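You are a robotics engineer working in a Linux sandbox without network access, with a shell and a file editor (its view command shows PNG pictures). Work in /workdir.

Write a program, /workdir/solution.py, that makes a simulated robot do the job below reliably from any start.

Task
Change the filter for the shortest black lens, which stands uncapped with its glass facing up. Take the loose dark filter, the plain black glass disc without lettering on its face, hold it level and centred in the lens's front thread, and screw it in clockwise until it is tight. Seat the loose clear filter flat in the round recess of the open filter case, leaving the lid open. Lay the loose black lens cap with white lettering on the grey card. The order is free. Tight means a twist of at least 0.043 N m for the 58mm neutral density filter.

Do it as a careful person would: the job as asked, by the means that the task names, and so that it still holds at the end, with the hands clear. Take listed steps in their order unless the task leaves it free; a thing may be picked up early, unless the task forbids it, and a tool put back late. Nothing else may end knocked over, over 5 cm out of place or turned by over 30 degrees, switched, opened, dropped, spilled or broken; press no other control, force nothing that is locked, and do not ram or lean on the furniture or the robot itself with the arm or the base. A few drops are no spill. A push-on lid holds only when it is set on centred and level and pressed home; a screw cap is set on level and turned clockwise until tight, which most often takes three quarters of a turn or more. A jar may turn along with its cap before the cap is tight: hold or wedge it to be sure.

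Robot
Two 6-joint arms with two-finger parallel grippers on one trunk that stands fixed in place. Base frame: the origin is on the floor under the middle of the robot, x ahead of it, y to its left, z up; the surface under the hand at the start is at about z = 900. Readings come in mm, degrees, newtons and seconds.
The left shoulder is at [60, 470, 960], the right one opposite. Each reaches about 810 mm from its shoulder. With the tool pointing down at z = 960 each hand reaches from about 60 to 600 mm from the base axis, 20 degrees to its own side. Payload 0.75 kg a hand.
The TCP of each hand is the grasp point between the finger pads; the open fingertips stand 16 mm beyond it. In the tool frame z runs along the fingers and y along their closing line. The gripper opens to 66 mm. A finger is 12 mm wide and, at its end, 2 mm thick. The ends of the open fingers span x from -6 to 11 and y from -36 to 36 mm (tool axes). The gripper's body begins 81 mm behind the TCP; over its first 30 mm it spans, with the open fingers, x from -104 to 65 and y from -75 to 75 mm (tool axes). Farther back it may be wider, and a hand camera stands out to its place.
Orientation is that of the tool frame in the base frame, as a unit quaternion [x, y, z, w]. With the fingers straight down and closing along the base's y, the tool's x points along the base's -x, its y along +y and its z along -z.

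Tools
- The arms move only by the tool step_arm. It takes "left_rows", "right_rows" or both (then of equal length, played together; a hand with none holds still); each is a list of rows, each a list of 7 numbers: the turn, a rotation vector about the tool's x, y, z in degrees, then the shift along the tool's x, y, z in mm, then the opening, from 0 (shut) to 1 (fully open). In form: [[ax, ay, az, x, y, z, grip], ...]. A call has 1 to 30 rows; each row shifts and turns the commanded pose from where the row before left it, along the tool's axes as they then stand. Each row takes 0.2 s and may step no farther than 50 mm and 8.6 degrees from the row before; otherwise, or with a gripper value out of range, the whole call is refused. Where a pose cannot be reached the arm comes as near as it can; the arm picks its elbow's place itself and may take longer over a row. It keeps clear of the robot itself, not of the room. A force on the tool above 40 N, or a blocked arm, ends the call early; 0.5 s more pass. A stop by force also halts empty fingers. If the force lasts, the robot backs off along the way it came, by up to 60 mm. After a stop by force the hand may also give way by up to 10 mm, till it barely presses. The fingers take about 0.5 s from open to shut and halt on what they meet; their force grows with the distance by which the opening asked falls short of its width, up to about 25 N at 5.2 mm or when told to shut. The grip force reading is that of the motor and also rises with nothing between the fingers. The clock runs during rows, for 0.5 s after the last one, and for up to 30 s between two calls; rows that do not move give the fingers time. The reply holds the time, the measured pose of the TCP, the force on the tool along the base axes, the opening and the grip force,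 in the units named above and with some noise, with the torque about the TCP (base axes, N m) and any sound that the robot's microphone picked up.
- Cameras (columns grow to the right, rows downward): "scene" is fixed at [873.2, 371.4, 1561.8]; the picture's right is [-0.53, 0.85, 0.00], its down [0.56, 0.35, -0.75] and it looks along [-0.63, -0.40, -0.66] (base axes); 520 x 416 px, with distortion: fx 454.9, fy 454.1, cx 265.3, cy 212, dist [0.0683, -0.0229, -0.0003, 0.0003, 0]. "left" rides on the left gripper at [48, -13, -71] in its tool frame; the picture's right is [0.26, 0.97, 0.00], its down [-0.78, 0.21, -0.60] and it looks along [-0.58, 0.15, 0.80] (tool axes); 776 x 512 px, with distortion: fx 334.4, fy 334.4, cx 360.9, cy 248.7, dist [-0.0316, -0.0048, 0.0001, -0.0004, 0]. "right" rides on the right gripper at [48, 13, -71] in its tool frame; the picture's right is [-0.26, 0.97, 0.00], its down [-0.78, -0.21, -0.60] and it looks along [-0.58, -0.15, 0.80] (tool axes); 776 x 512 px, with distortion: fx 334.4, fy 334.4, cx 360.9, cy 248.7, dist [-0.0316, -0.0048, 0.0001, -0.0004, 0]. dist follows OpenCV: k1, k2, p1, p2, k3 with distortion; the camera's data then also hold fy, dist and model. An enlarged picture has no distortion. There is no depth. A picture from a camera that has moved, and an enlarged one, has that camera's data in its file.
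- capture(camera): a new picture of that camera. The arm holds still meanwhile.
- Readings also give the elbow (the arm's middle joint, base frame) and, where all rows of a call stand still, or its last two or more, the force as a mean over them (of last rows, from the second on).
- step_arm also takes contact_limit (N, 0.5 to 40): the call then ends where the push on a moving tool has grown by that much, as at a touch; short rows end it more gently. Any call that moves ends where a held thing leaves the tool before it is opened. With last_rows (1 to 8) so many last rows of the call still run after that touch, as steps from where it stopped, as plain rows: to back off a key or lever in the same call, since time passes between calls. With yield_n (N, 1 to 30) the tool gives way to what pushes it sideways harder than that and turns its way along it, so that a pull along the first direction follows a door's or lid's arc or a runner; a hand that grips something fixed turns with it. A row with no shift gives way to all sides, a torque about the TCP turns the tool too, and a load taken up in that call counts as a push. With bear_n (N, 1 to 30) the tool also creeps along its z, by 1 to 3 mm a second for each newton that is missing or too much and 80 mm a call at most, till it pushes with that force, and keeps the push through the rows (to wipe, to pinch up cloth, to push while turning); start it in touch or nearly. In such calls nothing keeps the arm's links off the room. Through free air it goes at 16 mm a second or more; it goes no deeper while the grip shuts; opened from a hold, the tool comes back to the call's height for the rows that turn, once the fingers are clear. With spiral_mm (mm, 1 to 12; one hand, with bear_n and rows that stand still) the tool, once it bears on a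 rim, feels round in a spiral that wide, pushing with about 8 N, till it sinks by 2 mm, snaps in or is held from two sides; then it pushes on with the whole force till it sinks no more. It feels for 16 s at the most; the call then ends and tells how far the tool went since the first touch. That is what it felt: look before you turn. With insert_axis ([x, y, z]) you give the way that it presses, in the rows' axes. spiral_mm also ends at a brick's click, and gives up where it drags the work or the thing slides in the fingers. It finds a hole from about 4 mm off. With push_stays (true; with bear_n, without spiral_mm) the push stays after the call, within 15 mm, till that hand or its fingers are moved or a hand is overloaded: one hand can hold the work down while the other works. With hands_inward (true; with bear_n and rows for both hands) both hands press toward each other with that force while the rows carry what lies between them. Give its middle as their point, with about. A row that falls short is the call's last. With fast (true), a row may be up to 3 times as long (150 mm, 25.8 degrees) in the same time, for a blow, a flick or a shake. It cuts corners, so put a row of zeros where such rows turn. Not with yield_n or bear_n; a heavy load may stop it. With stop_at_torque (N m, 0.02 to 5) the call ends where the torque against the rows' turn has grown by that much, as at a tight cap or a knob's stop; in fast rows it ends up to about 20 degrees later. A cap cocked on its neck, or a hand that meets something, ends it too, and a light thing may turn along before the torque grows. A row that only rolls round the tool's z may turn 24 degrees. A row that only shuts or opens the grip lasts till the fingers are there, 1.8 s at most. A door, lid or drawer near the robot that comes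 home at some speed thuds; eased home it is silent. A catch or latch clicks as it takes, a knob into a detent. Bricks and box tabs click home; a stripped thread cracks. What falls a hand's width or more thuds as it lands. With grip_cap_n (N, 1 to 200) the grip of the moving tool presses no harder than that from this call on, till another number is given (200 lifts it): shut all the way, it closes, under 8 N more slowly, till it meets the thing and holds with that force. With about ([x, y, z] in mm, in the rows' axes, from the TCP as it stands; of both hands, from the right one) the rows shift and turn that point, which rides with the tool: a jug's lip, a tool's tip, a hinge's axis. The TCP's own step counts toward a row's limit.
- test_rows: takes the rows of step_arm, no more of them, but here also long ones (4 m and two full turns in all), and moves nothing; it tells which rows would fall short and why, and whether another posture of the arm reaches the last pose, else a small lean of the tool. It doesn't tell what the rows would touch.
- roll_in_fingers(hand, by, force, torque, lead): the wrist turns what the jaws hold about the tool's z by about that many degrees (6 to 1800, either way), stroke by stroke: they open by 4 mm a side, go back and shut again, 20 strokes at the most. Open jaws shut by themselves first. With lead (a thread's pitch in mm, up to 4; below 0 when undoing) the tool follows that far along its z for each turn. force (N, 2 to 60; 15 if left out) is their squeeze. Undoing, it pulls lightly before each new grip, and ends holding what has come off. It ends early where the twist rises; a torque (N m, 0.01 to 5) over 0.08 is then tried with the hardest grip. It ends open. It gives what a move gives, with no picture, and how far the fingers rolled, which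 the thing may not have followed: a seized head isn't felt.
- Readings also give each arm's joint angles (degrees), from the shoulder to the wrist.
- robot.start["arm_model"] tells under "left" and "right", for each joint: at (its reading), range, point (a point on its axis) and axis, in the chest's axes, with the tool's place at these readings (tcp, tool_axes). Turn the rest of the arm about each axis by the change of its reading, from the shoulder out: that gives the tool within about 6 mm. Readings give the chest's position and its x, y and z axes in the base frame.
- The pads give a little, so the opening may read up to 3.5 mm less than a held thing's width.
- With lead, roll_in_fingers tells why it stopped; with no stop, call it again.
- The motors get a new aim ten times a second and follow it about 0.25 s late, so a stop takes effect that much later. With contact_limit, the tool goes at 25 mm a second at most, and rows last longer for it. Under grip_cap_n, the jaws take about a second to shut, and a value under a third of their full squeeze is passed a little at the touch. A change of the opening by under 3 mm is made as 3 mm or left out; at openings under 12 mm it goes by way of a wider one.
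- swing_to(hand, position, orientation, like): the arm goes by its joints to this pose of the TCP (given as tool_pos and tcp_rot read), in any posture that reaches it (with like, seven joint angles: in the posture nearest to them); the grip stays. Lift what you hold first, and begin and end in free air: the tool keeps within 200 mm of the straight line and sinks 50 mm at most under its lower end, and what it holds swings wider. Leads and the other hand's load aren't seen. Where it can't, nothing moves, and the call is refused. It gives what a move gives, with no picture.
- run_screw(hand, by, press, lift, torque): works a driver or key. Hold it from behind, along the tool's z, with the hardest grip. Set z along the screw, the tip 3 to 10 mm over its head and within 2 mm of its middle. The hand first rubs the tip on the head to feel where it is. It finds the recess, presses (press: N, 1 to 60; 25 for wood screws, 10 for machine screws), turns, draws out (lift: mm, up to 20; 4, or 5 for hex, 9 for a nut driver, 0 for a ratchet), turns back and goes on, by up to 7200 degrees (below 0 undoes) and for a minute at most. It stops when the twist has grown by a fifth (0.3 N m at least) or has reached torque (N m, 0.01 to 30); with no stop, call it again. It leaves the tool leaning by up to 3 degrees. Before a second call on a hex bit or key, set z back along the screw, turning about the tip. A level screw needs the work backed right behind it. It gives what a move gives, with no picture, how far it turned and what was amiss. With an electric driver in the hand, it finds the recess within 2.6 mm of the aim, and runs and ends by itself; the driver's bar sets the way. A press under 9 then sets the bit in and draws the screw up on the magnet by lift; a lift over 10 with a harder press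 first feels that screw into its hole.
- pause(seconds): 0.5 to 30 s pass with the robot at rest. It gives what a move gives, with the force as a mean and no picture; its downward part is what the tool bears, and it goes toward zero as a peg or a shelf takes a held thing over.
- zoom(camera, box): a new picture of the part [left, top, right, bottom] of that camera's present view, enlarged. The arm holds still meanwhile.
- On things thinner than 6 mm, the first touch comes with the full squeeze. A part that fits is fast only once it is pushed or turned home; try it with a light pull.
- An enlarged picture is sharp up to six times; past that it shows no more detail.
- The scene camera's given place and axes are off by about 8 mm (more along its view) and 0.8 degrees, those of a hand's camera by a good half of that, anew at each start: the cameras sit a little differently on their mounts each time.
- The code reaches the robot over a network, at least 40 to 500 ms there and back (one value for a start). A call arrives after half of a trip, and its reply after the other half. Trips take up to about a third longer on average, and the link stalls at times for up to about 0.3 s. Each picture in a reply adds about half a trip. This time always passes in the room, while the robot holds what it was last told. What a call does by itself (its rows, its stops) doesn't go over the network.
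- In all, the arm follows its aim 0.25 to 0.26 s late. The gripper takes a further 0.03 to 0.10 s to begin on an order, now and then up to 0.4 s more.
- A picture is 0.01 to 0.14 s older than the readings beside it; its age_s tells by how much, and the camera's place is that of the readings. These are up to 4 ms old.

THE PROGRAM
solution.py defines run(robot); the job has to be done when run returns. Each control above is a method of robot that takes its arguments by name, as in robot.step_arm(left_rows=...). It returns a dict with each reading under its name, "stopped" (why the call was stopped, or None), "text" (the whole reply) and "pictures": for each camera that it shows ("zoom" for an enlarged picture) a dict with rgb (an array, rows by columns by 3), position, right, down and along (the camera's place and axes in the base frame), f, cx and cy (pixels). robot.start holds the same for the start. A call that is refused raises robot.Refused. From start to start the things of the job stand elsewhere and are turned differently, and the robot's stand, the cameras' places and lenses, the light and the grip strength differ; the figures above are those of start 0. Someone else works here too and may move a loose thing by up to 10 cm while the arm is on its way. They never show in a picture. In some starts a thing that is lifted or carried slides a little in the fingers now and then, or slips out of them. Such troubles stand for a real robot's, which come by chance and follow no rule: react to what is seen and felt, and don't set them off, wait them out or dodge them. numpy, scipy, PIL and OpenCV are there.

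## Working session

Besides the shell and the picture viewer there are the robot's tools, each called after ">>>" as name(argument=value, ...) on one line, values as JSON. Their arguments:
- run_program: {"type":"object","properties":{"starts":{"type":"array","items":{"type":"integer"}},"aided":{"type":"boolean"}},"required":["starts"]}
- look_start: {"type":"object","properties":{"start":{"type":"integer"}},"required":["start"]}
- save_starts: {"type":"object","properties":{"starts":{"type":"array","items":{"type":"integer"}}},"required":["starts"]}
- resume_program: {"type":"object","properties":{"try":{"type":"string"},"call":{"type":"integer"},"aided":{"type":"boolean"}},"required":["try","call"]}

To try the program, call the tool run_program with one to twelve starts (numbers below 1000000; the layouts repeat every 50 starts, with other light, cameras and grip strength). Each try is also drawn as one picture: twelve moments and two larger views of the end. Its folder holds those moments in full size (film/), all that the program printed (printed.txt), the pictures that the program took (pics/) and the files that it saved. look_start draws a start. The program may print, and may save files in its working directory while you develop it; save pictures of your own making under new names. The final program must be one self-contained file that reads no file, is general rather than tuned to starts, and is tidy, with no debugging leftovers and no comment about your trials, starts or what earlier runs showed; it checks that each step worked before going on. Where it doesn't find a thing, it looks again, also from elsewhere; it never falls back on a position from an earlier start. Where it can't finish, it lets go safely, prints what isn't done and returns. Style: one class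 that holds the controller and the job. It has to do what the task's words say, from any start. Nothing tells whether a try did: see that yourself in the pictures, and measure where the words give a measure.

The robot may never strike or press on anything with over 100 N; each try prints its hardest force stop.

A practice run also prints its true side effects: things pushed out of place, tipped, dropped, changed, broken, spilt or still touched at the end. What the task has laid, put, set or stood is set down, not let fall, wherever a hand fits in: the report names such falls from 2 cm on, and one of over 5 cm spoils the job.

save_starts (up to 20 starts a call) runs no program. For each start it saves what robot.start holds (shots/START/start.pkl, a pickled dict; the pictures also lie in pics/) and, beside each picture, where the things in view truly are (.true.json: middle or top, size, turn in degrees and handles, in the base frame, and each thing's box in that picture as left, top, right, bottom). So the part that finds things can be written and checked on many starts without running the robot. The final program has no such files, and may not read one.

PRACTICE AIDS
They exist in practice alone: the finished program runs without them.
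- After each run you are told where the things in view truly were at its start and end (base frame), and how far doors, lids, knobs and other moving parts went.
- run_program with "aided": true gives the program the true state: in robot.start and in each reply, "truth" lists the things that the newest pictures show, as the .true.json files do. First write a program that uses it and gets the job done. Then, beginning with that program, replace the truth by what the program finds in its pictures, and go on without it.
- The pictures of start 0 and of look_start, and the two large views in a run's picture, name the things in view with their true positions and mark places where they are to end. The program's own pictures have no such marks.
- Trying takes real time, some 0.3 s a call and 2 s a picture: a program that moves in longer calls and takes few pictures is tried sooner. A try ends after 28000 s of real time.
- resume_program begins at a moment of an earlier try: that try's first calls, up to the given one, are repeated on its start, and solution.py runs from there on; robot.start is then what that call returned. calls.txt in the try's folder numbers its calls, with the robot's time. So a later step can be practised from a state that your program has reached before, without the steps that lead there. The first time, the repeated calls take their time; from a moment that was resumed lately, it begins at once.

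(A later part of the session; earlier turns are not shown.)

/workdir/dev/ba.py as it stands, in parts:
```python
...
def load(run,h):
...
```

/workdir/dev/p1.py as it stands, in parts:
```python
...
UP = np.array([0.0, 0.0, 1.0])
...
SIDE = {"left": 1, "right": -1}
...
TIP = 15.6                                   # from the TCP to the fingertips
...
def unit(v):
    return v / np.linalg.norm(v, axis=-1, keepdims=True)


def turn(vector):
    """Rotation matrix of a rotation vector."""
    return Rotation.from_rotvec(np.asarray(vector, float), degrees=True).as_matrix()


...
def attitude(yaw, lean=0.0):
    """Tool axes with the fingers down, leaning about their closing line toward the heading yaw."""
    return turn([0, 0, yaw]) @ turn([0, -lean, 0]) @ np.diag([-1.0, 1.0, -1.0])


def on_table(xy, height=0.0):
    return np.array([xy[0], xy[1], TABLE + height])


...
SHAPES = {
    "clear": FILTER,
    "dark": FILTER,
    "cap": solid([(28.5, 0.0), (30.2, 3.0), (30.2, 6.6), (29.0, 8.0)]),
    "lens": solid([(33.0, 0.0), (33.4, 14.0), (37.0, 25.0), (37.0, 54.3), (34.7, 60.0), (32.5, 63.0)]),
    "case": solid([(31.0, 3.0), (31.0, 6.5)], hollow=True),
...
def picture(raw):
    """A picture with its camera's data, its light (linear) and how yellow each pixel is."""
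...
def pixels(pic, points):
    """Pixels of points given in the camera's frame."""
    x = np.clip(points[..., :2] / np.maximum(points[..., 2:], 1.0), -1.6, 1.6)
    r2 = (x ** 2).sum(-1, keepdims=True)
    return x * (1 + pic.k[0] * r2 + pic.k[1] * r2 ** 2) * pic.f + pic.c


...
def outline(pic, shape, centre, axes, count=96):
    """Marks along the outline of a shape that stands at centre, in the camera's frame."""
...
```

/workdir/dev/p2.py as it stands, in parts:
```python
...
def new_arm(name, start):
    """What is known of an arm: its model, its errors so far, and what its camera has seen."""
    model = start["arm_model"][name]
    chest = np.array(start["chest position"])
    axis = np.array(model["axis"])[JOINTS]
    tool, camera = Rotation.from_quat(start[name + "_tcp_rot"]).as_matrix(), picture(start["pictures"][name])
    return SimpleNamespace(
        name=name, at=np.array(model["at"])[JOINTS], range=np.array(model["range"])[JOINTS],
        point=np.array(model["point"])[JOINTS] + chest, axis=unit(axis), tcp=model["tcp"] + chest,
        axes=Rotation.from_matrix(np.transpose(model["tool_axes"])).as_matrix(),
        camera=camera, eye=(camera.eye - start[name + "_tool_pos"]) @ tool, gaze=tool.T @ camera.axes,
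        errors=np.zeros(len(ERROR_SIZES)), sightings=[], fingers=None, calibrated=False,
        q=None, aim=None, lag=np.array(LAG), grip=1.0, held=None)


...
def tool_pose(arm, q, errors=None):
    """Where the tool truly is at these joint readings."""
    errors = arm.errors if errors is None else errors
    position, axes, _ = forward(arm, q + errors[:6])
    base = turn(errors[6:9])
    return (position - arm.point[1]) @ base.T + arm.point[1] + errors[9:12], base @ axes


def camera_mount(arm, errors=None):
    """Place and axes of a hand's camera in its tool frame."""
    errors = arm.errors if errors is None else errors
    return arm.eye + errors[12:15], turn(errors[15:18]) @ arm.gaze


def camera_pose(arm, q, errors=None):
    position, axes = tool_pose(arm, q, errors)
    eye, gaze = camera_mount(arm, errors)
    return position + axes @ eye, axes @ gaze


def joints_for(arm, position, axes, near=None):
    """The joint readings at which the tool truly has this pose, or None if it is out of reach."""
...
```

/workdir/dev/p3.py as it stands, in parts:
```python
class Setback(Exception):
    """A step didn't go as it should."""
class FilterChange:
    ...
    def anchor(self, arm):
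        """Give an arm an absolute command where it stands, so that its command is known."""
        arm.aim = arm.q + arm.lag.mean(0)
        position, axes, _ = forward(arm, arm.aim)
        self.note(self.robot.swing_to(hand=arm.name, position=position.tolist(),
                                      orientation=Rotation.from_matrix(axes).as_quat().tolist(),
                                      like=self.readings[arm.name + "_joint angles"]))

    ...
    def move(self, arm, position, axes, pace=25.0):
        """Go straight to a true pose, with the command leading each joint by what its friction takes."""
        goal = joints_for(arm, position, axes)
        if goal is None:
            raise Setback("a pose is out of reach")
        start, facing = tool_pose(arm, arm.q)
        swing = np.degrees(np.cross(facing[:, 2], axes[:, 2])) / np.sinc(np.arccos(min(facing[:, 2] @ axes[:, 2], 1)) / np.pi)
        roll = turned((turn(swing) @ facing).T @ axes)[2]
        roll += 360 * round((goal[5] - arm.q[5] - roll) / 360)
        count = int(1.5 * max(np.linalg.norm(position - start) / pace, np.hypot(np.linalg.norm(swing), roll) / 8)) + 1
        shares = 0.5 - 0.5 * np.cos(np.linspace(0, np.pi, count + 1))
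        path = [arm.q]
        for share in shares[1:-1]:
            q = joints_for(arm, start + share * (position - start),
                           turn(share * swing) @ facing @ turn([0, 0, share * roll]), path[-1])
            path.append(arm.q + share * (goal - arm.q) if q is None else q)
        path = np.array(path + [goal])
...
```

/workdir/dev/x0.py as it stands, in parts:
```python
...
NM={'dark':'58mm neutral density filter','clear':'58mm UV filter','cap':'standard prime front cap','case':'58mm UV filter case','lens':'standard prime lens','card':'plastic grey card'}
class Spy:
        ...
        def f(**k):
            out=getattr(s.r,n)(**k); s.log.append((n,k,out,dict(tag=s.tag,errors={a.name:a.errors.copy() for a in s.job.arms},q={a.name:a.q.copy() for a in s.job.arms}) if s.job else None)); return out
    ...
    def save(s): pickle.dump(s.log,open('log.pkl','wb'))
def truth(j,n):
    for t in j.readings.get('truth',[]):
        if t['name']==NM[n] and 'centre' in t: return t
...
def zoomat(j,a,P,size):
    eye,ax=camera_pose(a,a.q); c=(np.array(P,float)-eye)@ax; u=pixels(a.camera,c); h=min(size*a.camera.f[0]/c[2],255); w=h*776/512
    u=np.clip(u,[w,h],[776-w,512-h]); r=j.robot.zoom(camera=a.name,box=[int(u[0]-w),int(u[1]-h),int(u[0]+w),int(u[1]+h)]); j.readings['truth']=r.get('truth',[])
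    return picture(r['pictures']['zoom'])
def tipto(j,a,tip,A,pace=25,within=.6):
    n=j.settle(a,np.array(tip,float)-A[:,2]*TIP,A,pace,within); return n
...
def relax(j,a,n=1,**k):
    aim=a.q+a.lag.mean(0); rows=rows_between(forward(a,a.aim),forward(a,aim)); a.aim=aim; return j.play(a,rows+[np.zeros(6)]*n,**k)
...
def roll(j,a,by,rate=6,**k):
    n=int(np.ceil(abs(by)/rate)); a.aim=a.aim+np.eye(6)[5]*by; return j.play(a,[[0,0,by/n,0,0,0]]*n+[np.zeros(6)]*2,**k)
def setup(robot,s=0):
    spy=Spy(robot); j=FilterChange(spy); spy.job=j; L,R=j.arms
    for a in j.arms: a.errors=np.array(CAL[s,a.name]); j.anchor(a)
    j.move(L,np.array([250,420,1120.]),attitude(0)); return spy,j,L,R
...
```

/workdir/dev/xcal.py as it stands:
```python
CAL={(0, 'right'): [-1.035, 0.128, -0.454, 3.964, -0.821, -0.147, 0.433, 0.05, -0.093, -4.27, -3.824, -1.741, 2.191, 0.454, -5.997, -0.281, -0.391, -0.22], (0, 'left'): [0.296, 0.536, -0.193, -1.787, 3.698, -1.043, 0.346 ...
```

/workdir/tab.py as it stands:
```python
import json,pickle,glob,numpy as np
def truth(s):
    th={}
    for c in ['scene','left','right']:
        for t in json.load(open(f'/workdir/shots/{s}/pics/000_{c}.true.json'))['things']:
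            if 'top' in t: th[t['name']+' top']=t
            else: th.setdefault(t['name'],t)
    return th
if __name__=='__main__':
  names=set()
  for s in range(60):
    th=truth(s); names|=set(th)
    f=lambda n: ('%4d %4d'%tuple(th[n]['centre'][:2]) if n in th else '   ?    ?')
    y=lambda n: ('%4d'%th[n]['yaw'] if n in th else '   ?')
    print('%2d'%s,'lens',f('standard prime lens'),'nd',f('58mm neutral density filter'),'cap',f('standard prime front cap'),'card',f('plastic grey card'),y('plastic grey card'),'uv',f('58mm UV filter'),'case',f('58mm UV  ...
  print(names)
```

```bash
cd /workdir/dev
cat > x11.py <<'E'
def reachable(arm, position, axes):
    out = unit((position - arm.point[1]) * [1, 1, 0])
    for lean in np.arange(0, 40, 1.0):
        leaning = turn(lean * np.cross(out, UP)) @ axes
        if joints_for(arm, position, leaning) is not None:
            return leaning
def go(j,a,tip,A,within=3):
    A=reachable(a,np.array(tip,float)+UP*TIP,A)
    if A is None: return False
    try: tipto(j,a,tip,A,25,within)
    except Setback as e: print(e); return False
    return True
def run(robot):
    T={n:t for n in NM for t in robot.start['truth'] if t['name']==NM[n] and 'centre' in t}
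    s=KEY[tuple(T['card']['centre'][:2])]
    spy,j,L,R=setup(robot,s)
    try:
        for a,names in ((R,('dark','lens','cap')),(L,('clear','case'))):
            for n in names:
                P=on_table(POS[s][n]); top=SHAPES[n].height
                az=np.degrees(np.arctan2(*(P-a.point[1])[1::-1])); w=np.degrees(np.arctan2(*(P-on_table(POS[s]['lens']))[1::-1]))
                yaws=[az+160,az+50,az-60,az-160] if n!='cap' else [w,w+180]
                for yaw in yaws:
                    A=attitude(yaw)
                    if not go(j,a,P+UP*95,A,5): continue
                    if n!='lens':
                        spy.tag=('mid',n,P); zoomat(j,a,P+UP*4,48)
                    if not go(j,a,P+UP*(top+18),A,5): continue
                    spy.tag=('near',n,P); zoomat(j,a,P+UP*(top-(12 if n=='lens' else 3)),54 if n=='lens' else 44)
                    spy.tag=''
                    go(j,a,P+UP*95,A,8)
            j.move(a,np.array([250,470*SIDE[a.name],1120.]),attitude(0))
    finally: spy.save()
E
python3 - <<'E' >> xcal.py
import sys; sys.path.insert(0,'/workdir')
from tab import truth
N={'dark':'58mm neutral density filter','clear':'58mm UV filter','cap':'standard prime front cap','case':'58mm UV filter case','lens':'standard prime lens','card':'plastic grey card'}
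P={s:{n:truth(s)[N[n]]['centre'][:2] for n in N} for s in (0,2,5,39)}
print('POS=',P); print('KEY=',{tuple(v['card']):s for s,v in P.items()})
E
tail -2 xcal.py; cat p1.py p2.py p3.py x0.py xcal.py x11.py > ../solution.py
```

```text
POS= {0: {'dark': [450.0, -220.0], 'clear': [405.0, 121.0], 'cap': [284.0, -168.0], 'case': [511.0, 247.0], 'lens': [380.0, -120.0], 'card': [530.0, -71.0]}, 2: {'dark': [500.0, -170.0], 'clear': [443.0, 137.0], 'cap': [422.0, -235.0], 'case': [473.0, 300.0], 'lens': [430.0, -70.0], 'card': [603.0, 124.0]}, 5: {'dark': [450.0, -120.0], 'clear': [383.0, 161.0], 'cap': [272.0, -144.0], 'case': [539.0, 259.0], 'lens': [380.0, -20.0], 'card': [514.0, 94.0]}, 39: {'dark': [450.0, -220.0], 'clear': [408.0, 113.0], 'cap': [375.0, -224.0], 'case': [430.0, 346.0], 'lens': [380.0, -120.0], 'card': [535.0, -65.0]}}
KEY= {(530.0, -71.0): 0, (603.0, 124.0): 2, (514.0, 94.0): 5, (535.0, -65.0): 39}
```

>>> run_program(starts=[0,2,5,39], aided=true)

```text
start 0: the program ran to its end; ended at 703 s after 717 calls; force stops 3, the hardest at 83 N; side effects: none; picture: runs/019_start0/film.png
truly, at the start (base frame, mm): standard prime lens middle [380.0, -120.0, 936.0], turned -90.0 degrees; 58mm UV filter middle [405.0, 121.0, 903.0], turned 66.0 degrees; 58mm UV filter case top [511.0, 247.0, 903.0], turned -131.0 degrees; standard prime front cap middle [284.0, -168.0, 904.0], turned -169.0 degrees; plastic grey card middle [530.0, -71.0, 901.0], turned 84.0 degrees; standard lens focus ring middle [380.0, -120.0, 949.0], turned to 0.0 degrees (shut 0.0, open 110.0); standard prime rear cap middle [380.0, -120.0, 907.0], turned -90.0 degrees; 58mm neutral density filter middle [450.0, -220.0, 903.0], turned -90.0 degrees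; 58mm UV filter case lid middle [451.0, 298.0, 905.0], turned to 175.0 degrees (shut 0.0, open 175.0); 58mm UV filter case middle [511.0, 247.0, 904.0], turned -131.0 degrees
truly, at the end (base frame, mm): standard prime lens middle [380.0, -120.0, 936.0], turned -90.0 degrees; 58mm UV filter middle [405.0, 121.0, 903.0], turned 66.0 degrees; 58mm UV filter case top [511.0, 247.0, 903.0], turned -131.0 degrees; standard prime front cap middle [284.0, -168.0, 904.0], turned -169.0 degrees; plastic grey card middle [530.0, -71.0, 901.0], turned 84.0 degrees; 58mm UV filter case lid middle [451.0, 298.0, 905.0], turned to 175.0 degrees (shut 0.0, open 175.0); 58mm UV filter case middle [511.0, 247.0, 904.0], turned -131.0 degrees; 58mm neutral density filter middle [450.0, -220.0, 903.0], turned -90.0 degrees; standard prime focus switch middle [385.0, -158.0, 931.0], slid to 0.0 (shut 0.0, open 4.0); standard lens focus ring middle [380.0, -120.0, 949.0], turned to 0.0 degrees (shut 0.0, open 110.0); standard prime rear cap middle [380.0, -120.0, 907.0], turned -90.0 degrees
truly, parts that move: standard lens focus ring turns from 0 (shut) to 110 (open) degrees: 0 at the start, 0 to 0 on the way, 0 at the end; 58mm UV filter case lid turns from 0 (shut) to 175 (open) degrees: 175 at the start, 175 to 175 on the way, 175 at the end; 58mm neutral density filter case lid turns from 0 (shut) to 175 (open) degrees: -0 at the start, -0 to -0 on the way, -0 at the end; 77mm polarizing filter case lid turns from 0 (shut) to 175 (open) degrees: -0 at the start, -0 to -0 on the way, -0 at the end; 77mm polarizer ring turns from 0 (shut) to 360 (open) degrees: -0 at the start, -0 to -0 on the way, -0 at the end; 77mm UV filter case lid turns from 0 (shut) to 175 (open) degrees: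 -0 at the start, -0 to -0 on the way, -0 at the end; standard prime focus switch slides from 0 (shut) to 4 (open) mm: 0 at the start, 0 to 0 on the way, 0 at the end; 58mm polarizing filter case lid turns from 0 (shut) to 175 (open) degrees: -0 at the start, -0 to -0 on the way, -0 at the end
stopped in row 3 (left hand): the force on the tool passed its limit at 83 N (the readings are from after the stop); the commanded pose is now the measured one
stopped in row 4 (left hand): the force on the tool passed its limit at 70 N (the readings are from after the stop); the commanded pose is now the measured one
stopped in row 2 (left hand): the force on the tool passed its limit at 52 N (the readings are from after the stop); the commanded pose is now the measured one

start 2: the program crashed; ended at 671 s after 655 calls; force stops 4, the hardest at 56 N; side effects: none; picture: runs/019_start2/film.png
truly, at the start (base frame, mm): standard prime lens middle [430.0, -70.0, 936.0], turned -90.0 degrees; 58mm UV filter middle [443.0, 137.0, 903.0], turned -108.0 degrees; 58mm UV filter case top [473.0, 300.0, 903.0], turned -77.0 degrees; standard prime front cap middle [422.0, -235.0, 904.0], turned 11.0 degrees; plastic grey card middle [603.0, 124.0, 901.0], turned -97.0 degrees; standard lens focus ring middle [430.0, -70.0, 949.0], turned to 0.0 degrees (shut 0.0, open 110.0); standard prime rear cap middle [430.0, -70.0, 907.0], turned -90.0 degrees; 58mm UV filter case lid middle [396.0, 282.0, 905.0], turned to 175.0 degrees (shut 0.0, open 175.0); 58mm neutral density filter middle [500.0, -170.0, 903.0], turned -90.0 degrees; 58mm UV filter case middle [473.0, 300.0, 904.0], turned -77.0 degrees
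truly, at the end (base frame, mm): standard prime lens middle [430.0, -70.0, 936.0], turned -90.0 degrees; 58mm UV filter middle [443.0, 137.0, 903.0], turned -108.0 degrees; 58mm UV filter case top [473.0, 300.0, 903.0], turned -77.0 degrees; standard prime front cap middle [422.0, -235.0, 904.0], turned 11.0 degrees; plastic grey card middle [603.0, 124.0, 901.0], turned -97.0 degrees; 58mm UV filter case lid middle [396.0, 282.0, 905.0], turned to 175.0 degrees (shut 0.0, open 175.0); 58mm UV filter case middle [473.0, 300.0, 904.0], turned -77.0 degrees; standard lens focus ring middle [430.0, -70.0, 949.0], turned to 0.0 degrees (shut 0.0, open 110.0); standard prime rear cap middle [430.0, -70.0, 907.0], turned -90.0 degrees; 58mm neutral density filter middle [500.0, -170.0, 903.0], turned -90.0 degrees
truly, parts that move: standard lens focus ring turns from 0 (shut) to 110 (open) degrees: 0 at the start, 0 to 0 on the way, 0 at the end; 58mm UV filter case lid turns from 0 (shut) to 175 (open) degrees: 175 at the start, 175 to 175 on the way, 175 at the end; 58mm neutral density filter case lid turns from 0 (shut) to 175 (open) degrees: -0 at the start, -0 to -0 on the way, -0 at the end; 77mm polarizing filter case lid turns from 0 (shut) to 175 (open) degrees: -0 at the start, -0 to -0 on the way, -0 at the end; 77mm polarizer ring turns from 0 (shut) to 360 (open) degrees: -0 at the start, -0 to -0 on the way, -0 at the end; 77mm UV filter case lid turns from 0 (shut) to 175 (open) degrees: -0 at the start, -0 to -0 on the way, -0 at the end; standard prime focus switch slides from 0 (shut) to 4 (open) mm: 0 at the start, 0 to 0 on the way, 0 at the end; 58mm polarizing filter case lid turns from 0 (shut) to 175 (open) degrees: -0 at the start, -0 to -0 on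 the way, -0 at the end
stopped in row 5 (left hand): the force on the tool passed its limit at 43 N (the readings are from after the stop); the commanded pose is now the measured one
stopped in row 3 (left hand): the force on the tool passed its limit at 46 N (the readings are from after the stop); the commanded pose is now the measured one
stopped in row 7 (left hand): the force on the tool passed its limit at 56 N (the readings are from after the stop); the commanded pose is now the measured one
Traceback (most recent call last):
  File "solution.py", line 635, in run
    j.move(a,np.array([250,470*SIDE[a.name],1120.]),attitude(0))
    ~~~~~~^^^^^^^^^^^^^^^^^^^^^^^^^^^^^^^^^^^^^^^^^^^^^^^^^^^^^^
  File "solution.py", line 527, in move
    raise Setback(stopped)
<run_path>.Setback: stopped in row 5 (left hand): the force on the tool passed its limit at 40 N (the readings are from after the stop); the commanded pose is now the measured one

start 5: the program crashed; ended at 684 s after 433 calls; force stops 3, the hardest at 40 N; side effects: none; picture: runs/019_start5/film.png
truly, at the start (base frame, mm): standard prime lens middle [380.0, -20.0, 936.0], turned -90.0 degrees; 58mm UV filter middle [383.0, 161.0, 903.0], turned 119.0 degrees; 58mm UV filter case top [539.0, 259.0, 903.0], turned 117.0 degrees; standard prime front cap middle [272.0, -144.0, 904.0], turned 51.0 degrees; plastic grey card middle [514.0, 94.0, 901.0], turned -114.0 degrees; standard lens focus ring middle [380.0, -20.0, 949.0], turned to 0.0 degrees (shut 0.0, open 110.0); standard prime rear cap middle [380.0, -20.0, 907.0], turned -90.0 degrees; 58mm neutral density filter middle [450.0, -120.0, 903.0], turned -90.0 degrees; 58mm UV filter case middle [539.0, 259.0,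 904.0], turned 117.0 degrees; 58mm UV filter case lid middle [609.0, 295.0, 905.0], turned to 175.0 degrees (shut 0.0, open 175.0); 58mm neutral density filter case lid middle [650.0, -127.0, 922.0], turned to -0.0 degrees (shut 0.0, open 175.0); 58mm neutral density filter case middle [652.0, -126.0, 913.0], turned -71.0 degrees
truly, at the end (base frame, mm): standard prime lens middle [380.0, -20.0, 936.0], turned -90.0 degrees; 58mm UV filter middle [383.0, 161.0, 903.0], turned 119.0 degrees; 58mm UV filter case top [539.0, 259.0, 903.0], turned 117.0 degrees; standard prime front cap middle [272.0, -144.0, 904.0], turned 51.0 degrees; plastic grey card middle [514.0, 94.0, 901.0], turned -114.0 degrees; standard lens focus ring middle [380.0, -20.0, 949.0], turned to 0.0 degrees (shut 0.0, open 110.0); standard prime rear cap middle [380.0, -20.0, 907.0], turned -90.0 degrees; 58mm neutral density filter middle [450.0, -120.0, 903.0], turned -90.0 degrees
truly, parts that move: standard lens focus ring turns from 0 (shut) to 110 (open) degrees: 0 at the start, 0 to 0 on the way, 0 at the end; 58mm UV filter case lid turns from 0 (shut) to 175 (open) degrees: 175 at the start, 175 to 175 on the way, 175 at the end; 58mm neutral density filter case lid turns from 0 (shut) to 175 (open) degrees: -0 at the start, -0 to -0 on the way, -0 at the end; 77mm polarizing filter case lid turns from 0 (shut) to 175 (open) degrees: -0 at the start, -0 to -0 on the way, -0 at the end; 77mm polarizer ring turns from 0 (shut) to 360 (open) degrees: -0 at the start, -0 to -0 on the way, -0 at the end; 77mm UV filter case lid turns from 0 (shut) to 175 (open) degrees: -0 at the start, -0 to -0 on the way, -0 at the end; standard prime focus switch slides from 0 (shut) to 4 (open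) mm: 0 at the start, 0 to 0 on the way, 0 at the end; 58mm polarizing filter case lid turns from 0 (shut) to 175 (open) degrees: -0 at the start, -0 to -0 on the way, -0 at the end
stopped in row 8 (left hand): the force on the tool passed its limit at 40 N (the readings are from after the stop); the commanded pose is now the measured one
stopped in row 11 (left hand): the force on the tool passed its limit at 40 N (the readings are from after the stop); the commanded pose is now the measured one
stopped in row 9 (left hand): the force on the tool passed its limit at 40 N (the readings are from after the stop); the commanded pose is now the measured one
Traceback (most recent call last):
  File "solution.py", line 630, in run
    spy.tag=('mid',n,P); zoomat(j,a,P+UP*4,48)
                         ~~~~~~^^^^^^^^^^^^^^^
  File "solution.py", line 565, in zoomat
    u=np.clip(u,[w,h],[776-w,512-h]); r=j.robot.zoom(camera=a.name,box=[int(u[0]-w),int(u[1]-h),int(u[0]+w),int(u[1]+h)]); j.readings['truth']=r.get('truth',[])
                                        ~~~~~~~~~~~~^^^^^^^^^^^^^^^^^^^^^^^^^^^^^^^^^^^^^^^^^^^^^^^^^^^^^^^^^^^^^^^^^^^^^
  File "solution.py", line 552, in f
    out=getattr(s.r,n)(**k); s.log.append((n,k,out,dict(tag=s.tag,errors={a.name:a.errors.copy() for a in s.job.arms},q={a.name:a.q.copy() for a in s.job.arms}) if s.job else None)); return out
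Refused: 606 is not a number from 0 to 512

start 39: the program crashed; ended at 613 s after 492 calls; force stops 4, the hardest at 49 N; side effects: none; picture: runs/019_start39/film.png
truly, at the start (base frame, mm): standard prime lens middle [380.0, -120.0, 936.0], turned -90.0 degrees; 58mm UV filter middle [408.0, 113.0, 903.0], turned 126.0 degrees; 58mm UV filter case top [430.0, 346.0, 903.0], turned -130.0 degrees; standard prime front cap middle [375.0, -224.0, 904.0], turned -123.0 degrees; plastic grey card middle [535.0, -65.0, 901.0], turned 49.0 degrees; standard lens focus ring middle [380.0, -120.0, 949.0], turned to 0.0 degrees (shut 0.0, open 110.0); standard prime rear cap middle [380.0, -120.0, 907.0], turned -90.0 degrees; 58mm neutral density filter middle [450.0, -220.0, 903.0], turned -90.0 degrees; 58mm UV filter case middle [430.0, 346.0, 904.0], turned -130.0 degrees; 58mm UV filter case lid middle [370.0, 397.0, 905.0], turned to 175.0 degrees (shut 0.0, open 175.0)
truly, at the end (base frame, mm): standard prime lens middle [380.0, -120.0, 936.0], turned -90.0 degrees; 58mm UV filter middle [408.0, 113.0, 903.0], turned 126.0 degrees; 58mm UV filter case top [430.0, 346.0, 903.0], turned -130.0 degrees; standard prime front cap middle [375.0, -224.0, 904.0], turned -123.0 degrees; plastic grey card middle [535.0, -65.0, 901.0], turned 49.0 degrees; 58mm UV filter case lid middle [370.0, 397.0, 905.0], turned to 175.0 degrees (shut 0.0, open 175.0); 58mm neutral density filter middle [450.0, -220.0, 903.0], turned -90.0 degrees; standard prime focus switch middle [385.0, -158.0, 931.0], slid to 0.0 (shut 0.0, open 4.0); 58mm UV filter case middle [430.0, 346.0, 904.0], turned -130.0 degrees; standard lens focus ring middle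 [380.0, -120.0, 949.0], turned to 0.0 degrees (shut 0.0, open 110.0); standard prime rear cap middle [380.0, -120.0, 907.0], turned -90.0 degrees
truly, parts that move: standard lens focus ring turns from 0 (shut) to 110 (open) degrees: 0 at the start, 0 to 0 on the way, 0 at the end; 58mm UV filter case lid turns from 0 (shut) to 175 (open) degrees: 175 at the start, 175 to 175 on the way, 175 at the end; 58mm neutral density filter case lid turns from 0 (shut) to 175 (open) degrees: -0 at the start, -0 to -0 on the way, -0 at the end; 77mm polarizing filter case lid turns from 0 (shut) to 175 (open) degrees: -0 at the start, -0 to -0 on the way, -0 at the end; 77mm polarizer ring turns from 0 (shut) to 360 (open) degrees: -0 at the start, -0 to -0 on the way, -0 at the end; standard prime focus switch slides from 0 (shut) to 4 (open) mm: 0 at the start, 0 to 0 on the way, 0 at the end; 58mm polarizing filter case lid turns from 0 (shut) to 175 (open) degrees: -0 at the start, -0 to -0 on the way, -0 at the end; 58mm polarizer ring turns from 0 (shut) to 360 (open) degrees: 0 at the start, 0 to 0 on the way, 0 at the end
stopped in row 24 (left hand): the force on the tool passed its limit at 40 N (the readings are from after the stop); the commanded pose is now the measured one
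stopped in row 5 (left hand): the force on the tool passed its limit at 40 N (the readings are from after the stop); the commanded pose is now the measured one
stopped in row 6 (left hand): the force on the tool passed its limit at 40 N (the readings are from after the stop); the commanded pose is now the measured one
stopped in row 7 (left hand): the force on the tool passed its limit at 49 N (the readings are from after the stop); the commanded pose is now the measured one
Traceback (most recent call last):
  File "solution.py", line 630, in run
    spy.tag=('mid',n,P); zoomat(j,a,P+UP*4,48)
                         ~~~~~~^^^^^^^^^^^^^^^
  File "solution.py", line 565, in zoomat
    u=np.clip(u,[w,h],[776-w,512-h]); r=j.robot.zoom(camera=a.name,box=[int(u[0]-w),int(u[1]-h),int(u[0]+w),int(u[1]+h)]); j.readings['truth']=r.get('truth',[])
                                        ~~~~~~~~~~~~^^^^^^^^^^^^^^^^^^^^^^^^^^^^^^^^^^^^^^^^^^^^^^^^^^^^^^^^^^^^^^^^^^^^^
  File "solution.py", line 552, in f
    out=getattr(s.r,n)(**k); s.log.append((n,k,out,dict(tag=s.tag,errors={a.name:a.errors.copy() for a in s.job.arms},q={a.name:a.q.copy() for a in s.job.arms}) if s.job else None)); return out
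Refused: 824 is not a number from 0 to 512
```

```bash
cd /workdir/dev; cat > a6.py <<'E'
import sys,pickle,numpy as np
np.set_printoptions(suppress=True,linewidth=200,precision=1)
log=pickle.load(open(f'../runs/{sys.argv[1]}/log.pkl','rb')); h=sys.argv[2]
I=[i for i,(n,k,o,x) in enumerate(log) if o.get('stopped')]
print(I)
for i in range(max(I[0]-int(sys.argv[3]),0),I[0]+4):
    n,k,o,x=log[i]
    if h+'_tool_pos' in o: print(i,n,len(k.get(h+'_rows',[])),'t',o['time_s'],np.array(o[h+'_tool_pos']),np.array(o[h+'_joint angles']),np.array(o[h+'_wrist_force']),[l[:150] for l in o['text'].split('\n') if not l.startswith(('left','right','chest','time_s'))])
E
python3 a6.py 019_start0 left 12; python3 a6.py 019_start5 left 8;python3 a6.py 019_start39 left 8
```

```text
[392, 563, 712]
380 step_arm 6 t 423.1 [191.3 311.6 873.7] [ 107.7   13.3    0.   156.2  -64.6   73.9 -175.2] [2.2 8.3 5.9] []
381 step_arm 30 t 423.9 [190.9 311.6 873.5] [ 107.8   13.4    0.   156.1  -64.5   73.9 -175.2] [2.9 5.  5.5] []
382 step_arm 7 t 424.7 [190.9 311.5 873.5] [ 107.8   13.4    0.   156.1  -64.5   73.9 -175.2] [2.9 3.8 5.2] []
384 step_arm 30 t 425.7 [190.8 311.4 873.5] [ 107.8   13.4    0.   156.1  -64.4   73.9 -175.2] [3.  3.6 4.6] []
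385 step_arm 14 t 426.5 [190.8 311.3 873.5] [ 107.8   13.5    0.   156.   -64.4   73.9 -175.2] [3.  3.9 5.3] []
386 step_arm 30 t 427.3 [190.8 311.2 873.5] [ 107.8   13.5    0.   156.   -64.4   73.9 -175.2] [3.7 3.5 4.7] []
387 step_arm 15 t 428.1 [190.6 311.1 873.4] [ 107.8   13.5    0.   156.   -64.4   73.9 -175.2] [2.4 2.3 4. ] []
388 step_arm 30 t 429.2 [195.9 297.7 871.4] [ 108.1   18.8    0.   156.   -70.8   75.7 -168.9] [1.7 3.2 7.1] []
389 step_arm 12 t 430.0 [196.  297.3 871. ] [ 108.1   19.     0.   155.9  -71.    75.7 -168.7] [0.2 5.4 6.1] []
390 step_arm 30 t 430.8 [196.5 297.5 870.5] [ 108.1   19.4    0.   155.9  -71.    75.9 -168.7] [0.8 6.8 6.5] []
391 step_arm 14 t 431.6 [196.5 297.3 870.5] [ 108.1   19.5    0.   155.9  -71.    75.9 -168.7] [1.5 6.3 7.3] []
392 step_arm 30 t 433.0 [209.2 287.3 879.7] [ 104.6   21.8    0.   154.6  -75.7   80.1 -168.5] [-9.5 -3.9 -8. ] ['stops so far: 1, the hardest at 83 N', 'stopped in row 3 (left hand): the force on the tool passed its limit at 83 N (the readings are from after the stop); the commanded pose is now the mea']
393 step_arm 30 t 435.2 [192.4 298.3 877.7] [ 109.3   20.3    0.   154.3  -67.9   79.2 -158.9] [  2.    0.  -10.5] ['stops so far: 1, the hardest at 83 N']
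394 step_arm 30 t 436.0 [192.4 298.2 877.7] [ 109.3   20.3    0.   154.3  -67.9   79.2 -158.9] [  1.    0.5 -10.3] ['stops so far: 1, the hardest at 83 N']
395 step_arm 25 t 436.9 [192.3 298.1 877.6] [ 109.3   20.3    0.   154.3  -67.9   79.2 -158.9] [  1.3  -0.5 -10.5] ['stops so far: 1, the hardest at 83 N']
[402, 403, 408]
394 step_arm 30 t 593.9 [ 281.4  173.5 1279.6] [  55.6  -21.3    0.   134.1 -175.1   65.3 -175.3] [ 4.9 -8.7 -5.5] []
395 step_arm 27 t 595.0 [ 281.5  173.7 1279.6] [  55.6  -21.4    0.   134.1 -175.1   65.3 -175.3] [ 4.4 -8.7 -3.9] []
396 step_arm 30 t 599.1 [ 326.8  196.3 1219. ] [  48.2  -18.     0.   139.9 -174.8   67.  -136.9] [ 0.8 -3.5  4.4] []
397 step_arm 30 t 600.3 [ 325.8  193.2 1215.1] [  48.5  -17.9    0.   140.1 -175.1   66.1 -140.3] [ 3.3 -0.8  4.8] []
398 step_arm 30 t 601.5 [ 323.1  191.4 1215.3] [  49.   -17.9    0.   140.2 -175.    66.3 -143. ] [ 3.1 -1.1  6. ] []
399 step_arm 1 t 602.6 [ 323.1  191.4 1215. ] [  49.1  -17.9    0.   140.2 -175.    66.4 -143. ] [ 1.1 -0.5  6. ] []
400 step_arm 30 t 609.7 [194.2 170.8 959.4] [  84.1  -20.4    0.   152.3  -98.4   31.5 -175.7] [ 2.1  3.2 -3.9] []
401 step_arm 30 t 610.9 [195.7 170.  961.3] [  84.1  -20.4    0.   152.3  -99.4   31.9 -175.5] [-0.6  2.6  3.9] []
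402 step_arm 22 t 613.4 [250.9 190.8 934.6] [  82.    -6.5    0.   147.9  -94.2   48.9 -131.5] [ 1.8 -8.8 -2.1] ['stops so far: 1, the hardest at 40 N', 'stopped in row 8 (left hand): the force on the tool passed its limit at 40 N (the readings are from after the stop); the commanded pose is now the mea']
403 step_arm 30 t 616.5 [225.5 161.  933.6] [  89.2   -0.8    0.   138.9  -80.2   55.  -160.6] [-10.6  -4.2  -0.2] ['stops so far: 2, the hardest at 40 N', 'stopped in row 11 (left hand): the force on the tool passed its limit at 40 N (the readings are from after the stop); the commanded pose is now the me']
404 step_arm 30 t 619.1 [216.5 148.5 940.3] [  90.4   -0.5    0.   134.5  -73.4   56.  -174.8] [ 2.2 13.7  0.2] ['stops so far: 2, the hardest at 40 N']
405 step_arm 30 t 620.3 [216.3 147.6 941.2] [  90.4   -0.5    0.   134.4  -73.8   56.  -174.9] [1.  6.1 3.2] ['stops so far: 2, the hardest at 40 N']
[408, 409, 410, 441]
400 step_arm 30 t 486.5 [ 347.5  332.4 1011.4] [  35.1  -31.9    0.   159.9 -144.9   27.4  175.5] [4.6 1.6 4.9] []
401 step_arm 30 t 487.6 [ 339.6  328.3 1011. ] [  37.5  -33.6    0.   160.2 -139.2   26.2  174.6] [11.5 -8.4 -0.6] []
402 step_arm 6 t 489.4 [ 308.7  316.3 1034.1] [  43.4  -44.4    0.   160.5 -121.6   20.4  166. ] [ 7.7 -8.   0. ] []
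404 step_arm 30 t 490.8 [ 313.6  318.9 1033.5] [  42.   -43.2    0.   160.6 -126.6   20.8  175. ] [-3.3  3.3  2.2] []
405 step_arm 30 t 492.3 [272.6 301.8 974.8] [  59.1  -39.9    0.   165.5 -105.8   30.   175.7] [5.7 3.3 7.1] []
406 step_arm 2 t 493.4 [272.  302.4 971. ] [  59.8  -39.2    0.   165.6 -104.6   30.7  175.8] [-0.7 -0.9  5.9] []
407 step_arm 30 t 495.6 [ 270.   328.4 1045.9] [ 36.4 -61.    0.  163.4 -66.6   3.3 153.8] [ 1.9  2.2 -5.6] []
408 step_arm 30 t 501.8 [323.  543.5 921.6] [-24.2 -30.7   0.  160.2  68.4  12.7  88.4] [-0.7  2.   0.9] ['stops so far: 1, the hardest at 40 N', 'stopped in row 24 (left hand): the force on the tool passed its limit at 40 N (the readings are from after the stop); the commanded pose is now the me']
409 step_arm 29 t 503.4 [308.8 562.6 920.7] [-26.6 -32.5   0.  159.4  39.8  13.  126. ] [-6.1  0.   2.5] ['stops so far: 2, the hardest at 40 N', 'stopped in row 5 (left hand): the force on the tool passed its limit at 40 N (the readings are from after the stop); the commanded pose is now the mea']
410 step_arm 30 t 505.2 [300.5 574.7 915.3] [-29.1 -31.9   0.  159.1  31.9  13.8 141.2] [ 2.7 -0.2 -3.7] ['stops so far: 3, the hardest at 40 N', 'stopped in row 6 (left hand): the force on the tool passed its limit at 40 N (the readings are from after the stop); the commanded pose is now the mea']
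411 step_arm 30 t 508.8 [232.4 638.8 899.5] [-47.4 -33.    0.  160.7  12.8  16.8 173.2] [-2.7 -6.4 -6.6] ['stops so far: 3, the hardest at 40 N']
```

View /workdir/runs/019_start0/film.png

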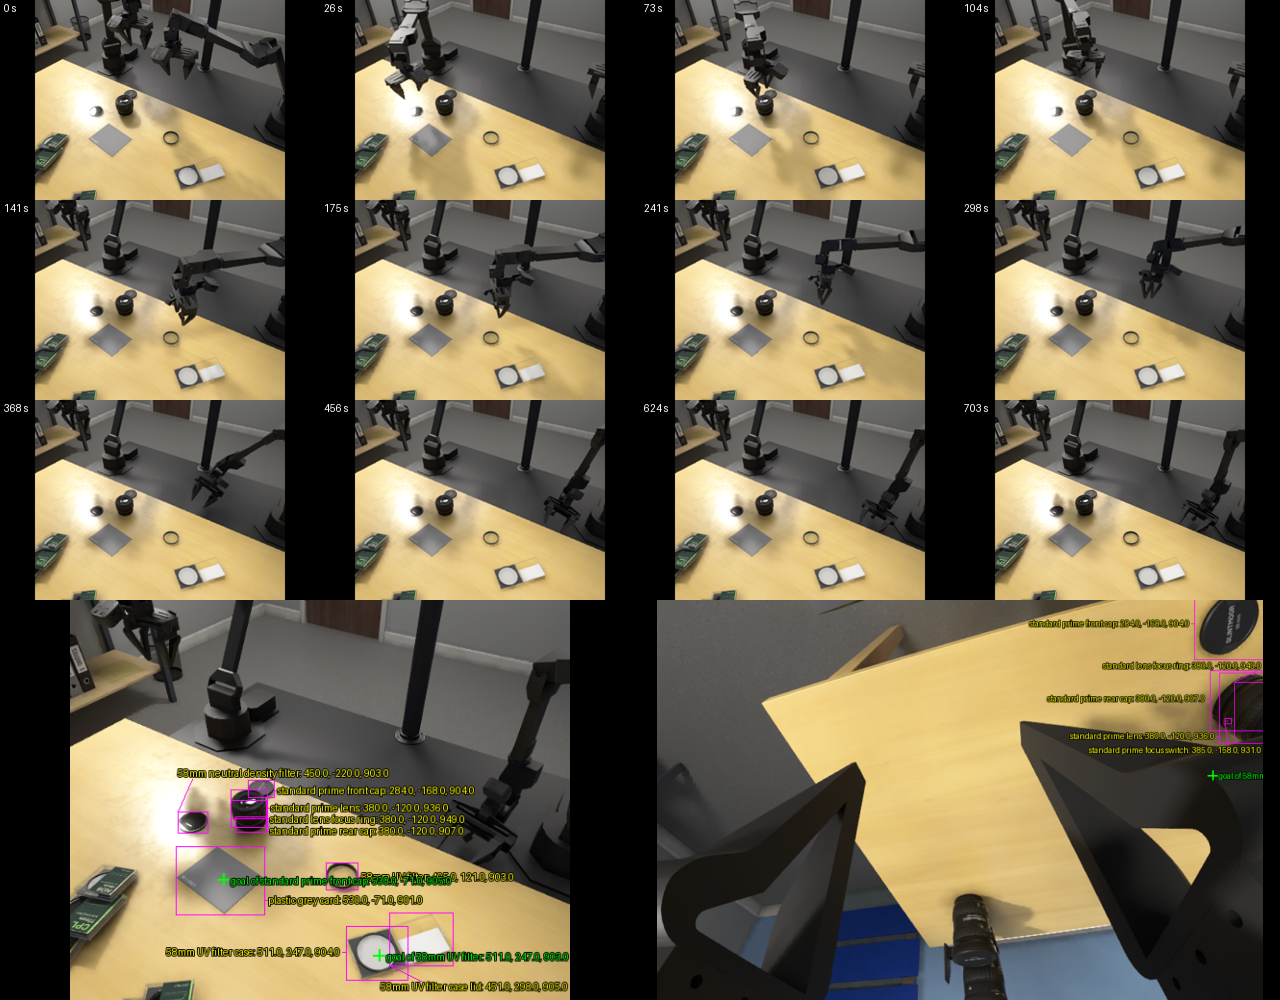

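```bash
cd /workdir/dev; python3 - <<'E'
import sys,pickle,numpy as np
np.set_printoptions(suppress=True,linewidth=200,precision=1)
log=pickle.load(open('../runs/019_start0/log.pkl','rb')); h='left'
m=log[0][2]['arm_model']
for k in m: print(k,np.array(m[k]['axis']).round(2)[-1],np.array(m[k]['tool_axes'])[2],m[k]['range'])
c=0
for i,(n,k,o,x) in enumerate(log):
    if k and h+'_rows' in k:
        c+=1
        if c<12: print(i,n,len(k[h+'_rows']),'roll rows',round(sum(r[2] for r in k[h+'_rows'])),np.array(o[h+'_tool_pos']),np.array(o[h+'_joint angles']),[l[:200] for l in o['text'].split('\n') if not l.startswith(('left','right','chest','time_s'))])
E
```

```text
left [ 0. -0.  1.] [-0.  0. -1.] [[-175.0, 175.0], [-104.0, 70.0], [0.0, 0.0], [2.0, 178.0], [-175.0, 175.0], [-105.0, 126.0], [-175.0, 175.0]]
right [-0. -0. -1.] [-0. -0. -1.] [[-175.0, 175.0], [-104.0, 70.0], [0.0, 0.0], [2.0, 178.0], [-175.0, 175.0], [-105.0, 126.0], [-175.0, 175.0]]
3 step_arm 24 roll rows -1 [ 244.5  417.1 1122.3] [ 13.6 -33.1   0.  108.1   2.4 100.4  14.9] []
58 step_arm 30 roll rows 171 [ 354.2  201.4 1043.5] [  41.3    4.4    0.    88.     2.2   83.  -128.8] []
59 step_arm 23 roll rows 74 [ 383.   143.7 1023.7] [  44.5   17.3    0.    73.8    1.9   85.1 -175.1] []
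60 step_arm 30 roll rows 144 [ 382.6  142.9 1023.4] [  44.6   17.3    0.    73.9    1.9   85.  -175.2] []
61 step_arm 30 roll rows 225 [ 381.5  141.9 1023.3] [  44.8   17.3    0.    73.8    1.7   85.  -175.2] []
62 step_arm 30 roll rows 113 [ 381.   141.8 1023.4] [  45.    17.3    0.    73.8    1.4   85.1 -175.2] []
63 step_arm 5 roll rows 3 [ 378.4  138.2 1023.3] [  45.8   17.4    0.    73.8    0.9   84.9 -175.3] []
64 step_arm 30 roll rows 146 [ 378.4  138.2 1023.2] [  45.8   17.4    0.    73.8    0.9   84.9 -175.3] []
65 step_arm 30 roll rows 228 [ 376.4  137.1 1022.9] [  46.2   17.4    0.    73.8    0.5   85.2 -175.2] []
66 step_arm 30 roll rows 109 [ 376.1  136.7 1022.9] [  46.4   17.4    0.    73.8    0.3   85.1 -175.3] []
67 step_arm 4 roll rows 2 [ 374.3  135.2 1023. ] [  46.8   17.4    0.    73.7    0.    85.2 -175.2] []
```

```bash
cd /workdir/dev; python3 - <<'E'
s=open('p3.py').read()
s=s.replace("roll += 360 * round((goal[5] - arm.q[5] - roll) / 360)","roll += 360 * round((arm.spin * (goal[5] - arm.q[5]) - roll) / 360)")
s=s.replace("""            raise Setback(stopped)
        surprise""","""            raise Setback(stopped)
        if np.abs(goal - arm.q).max() > 3:
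            self.anchor(arm)
            raise Setback("the arm didn't follow")
        surprise""")
open('p3.py','w').write(s)
s=open('p2.py').read()
s=s.replace("""        axes=Rotation.from_matrix(np.transpose(model["tool_axes"])).as_matrix(),
""","""        axes=Rotation.from_matrix(np.transpose(model["tool_axes"])).as_matrix(),
        spin=np.sign(axis[5] @ model["tool_axes"][2]),
""")
open('p2.py','w').write(s)
s=open('x0.py').read()
s=s.replace("a.aim=a.aim+np.eye(6)[5]*by;","a.aim=a.aim+np.eye(6)[5]*by*a.spin;")
open('x0.py','w').write(s)
s=open('x11.py').read()
s=s.replace("for a,names in ((R,('dark','lens','cap')),(L,('clear','case'))):","j.move(R,np.array([250,-470,1120.]),attitude(0))\n        for a,names in ((L,('clear','case')),):")
s=s.replace("except Setback as e: print(e); return False","except Setback as e: print(e); raise")
s=s.replace("    finally: spy.save()","""        if s==0:
            C=on_table(POS[s]['case']); P=on_table(POS[s]['clear']); a=L
            def show(tag):
                p,A=tool_pose(a,a.q); spy.tag=('seat',tag,C); zoomat(j,a,C+UP*5,50); t=truth(j,'clear'); c=truth(j,'case')
                print(tag,(p+A[:,2]*TIP).round(1),'Fz',j.readings['left_wrist_force'][2],'gap',j.readings['left_finger_gap'],t['centre'],t['foot_top_z'],t['tilt'],'case',c['centre']); return t,c
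            A=attitude(-40); z=0
            for off in ([0,0,0],[1,0,0],[0,1.6,0],[-2.2,0,0],[0,-3,0]):
                tipto(j,a,P+UP*60,A,within=3); tipto(j,a,P+UP*(z+15),A,within=1.5); tipto(j,a,P+UP*(z+4.3),A,5,.5); a.grip=0.0; relax(j,a,7,grip_cap_n=15)
                j.move(a,P+UP*(50+TIP),A,10); D=C+off
                tipto(j,a,D+UP*30,A,within=2); tipto(j,a,D+UP*13,A,5,.45); show('hover %s'%off)
                j.move(a,D+UP*(7+TIP),A,2); show('down'); a.grip=1.0; relax(j,a,4); show('open'); j.move(a,D+UP*(25+TIP),A,5); t,c=show('up')
                P=on_table(t['centre']); C=on_table(c['centre']); z=3
    finally: spy.save()""")
open('x12.py','w').write(s)
E
cat p1.py p2.py p3.py x0.py xcal.py x12.py > ../solution.py
cat > c1.py <<'E'
import sys,pickle,time,warnings,os; warnings.simplefilter('ignore')
exec(open('p1.py').read()+open('p2.py').read())
np.set_printoptions(suppress=True,linewidth=200,precision=2)
def closeups(runs,hands):
    out=[]
    for run in runs:
        log=pickle.load(open(f'/workdir/runs/{run}/log.pkl','rb')); A={h:new_arm(h,log[0][2]) for h in SIDE}
        for n,k,o,x in log:
            if n=='zoom' and x['tag'] and k['camera'] in hands:
                h=k['camera']; a=A[h]; a.errors=x['errors'][h]; eye,ax=camera_pose(a,x['q'][h])
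                out.append(SimpleNamespace(run=run,h=h,raw=o['pictures']['zoom'],eye=eye,ax=ax,kind=x['tag'][0],name=x['tag'][1],P=x['tag'][2],q=x['q'][h],mount=camera_mount(a)))
    return out
def tile(raw,pic,c,marks,size=45,out=380,g=0.6,ax=None):
    u=pixels(pic,c); r=size*pic.f[0]/c[2]; k=out/(2*r); A=np.array([[k,0,out/2-k*u[0]],[0,k,out/2-k*u[1]]])
    im=cv2.warpAffine((255*(raw['rgb']/255.)**g).astype(np.uint8),A,(out,out),flags=cv2.INTER_AREA)[...,::-1].copy()
    for uv,col in marks:
        for p in uv@A[:,:2].T+A[:,2]:
            if np.isfinite(p).all(): cv2.circle(im,tuple(int(x*8) for x in p),8,col,-1,cv2.LINE_AA,3)
    return im
def sheet(T,cols,name):
    T=T+[0*T[0]]*(-len(T)%cols); cv2.imwrite(name,np.vstack([np.hstack(T[i:i+cols]) for i in range(0,len(T),cols)]))
E
cat > c2.py <<'E'
exec(open('c1.py').read())
V=closeups(['019_start%d'%s for s in (0,2,5,39)],['right']); pickle.dump(V,open('close_r.pkl','wb'))
T=[]
for v in V:
    if v.name=='lens':
        pic=picture(v.raw); c=(v.P-v.eye)@v.ax
        T.append(tile(v.raw,pic,c+48*v.ax[2],[(outline(pic,SHAPES['lens'],c,v.ax.T)[0],(0,0,255))],56,480))
print(len(T),pic.size,pic.f); sheet(T[::2][:6],3,'../v/a.png')
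E
python3 c2.py
```

```text
16 [776 513] [599.1 599.1]
```

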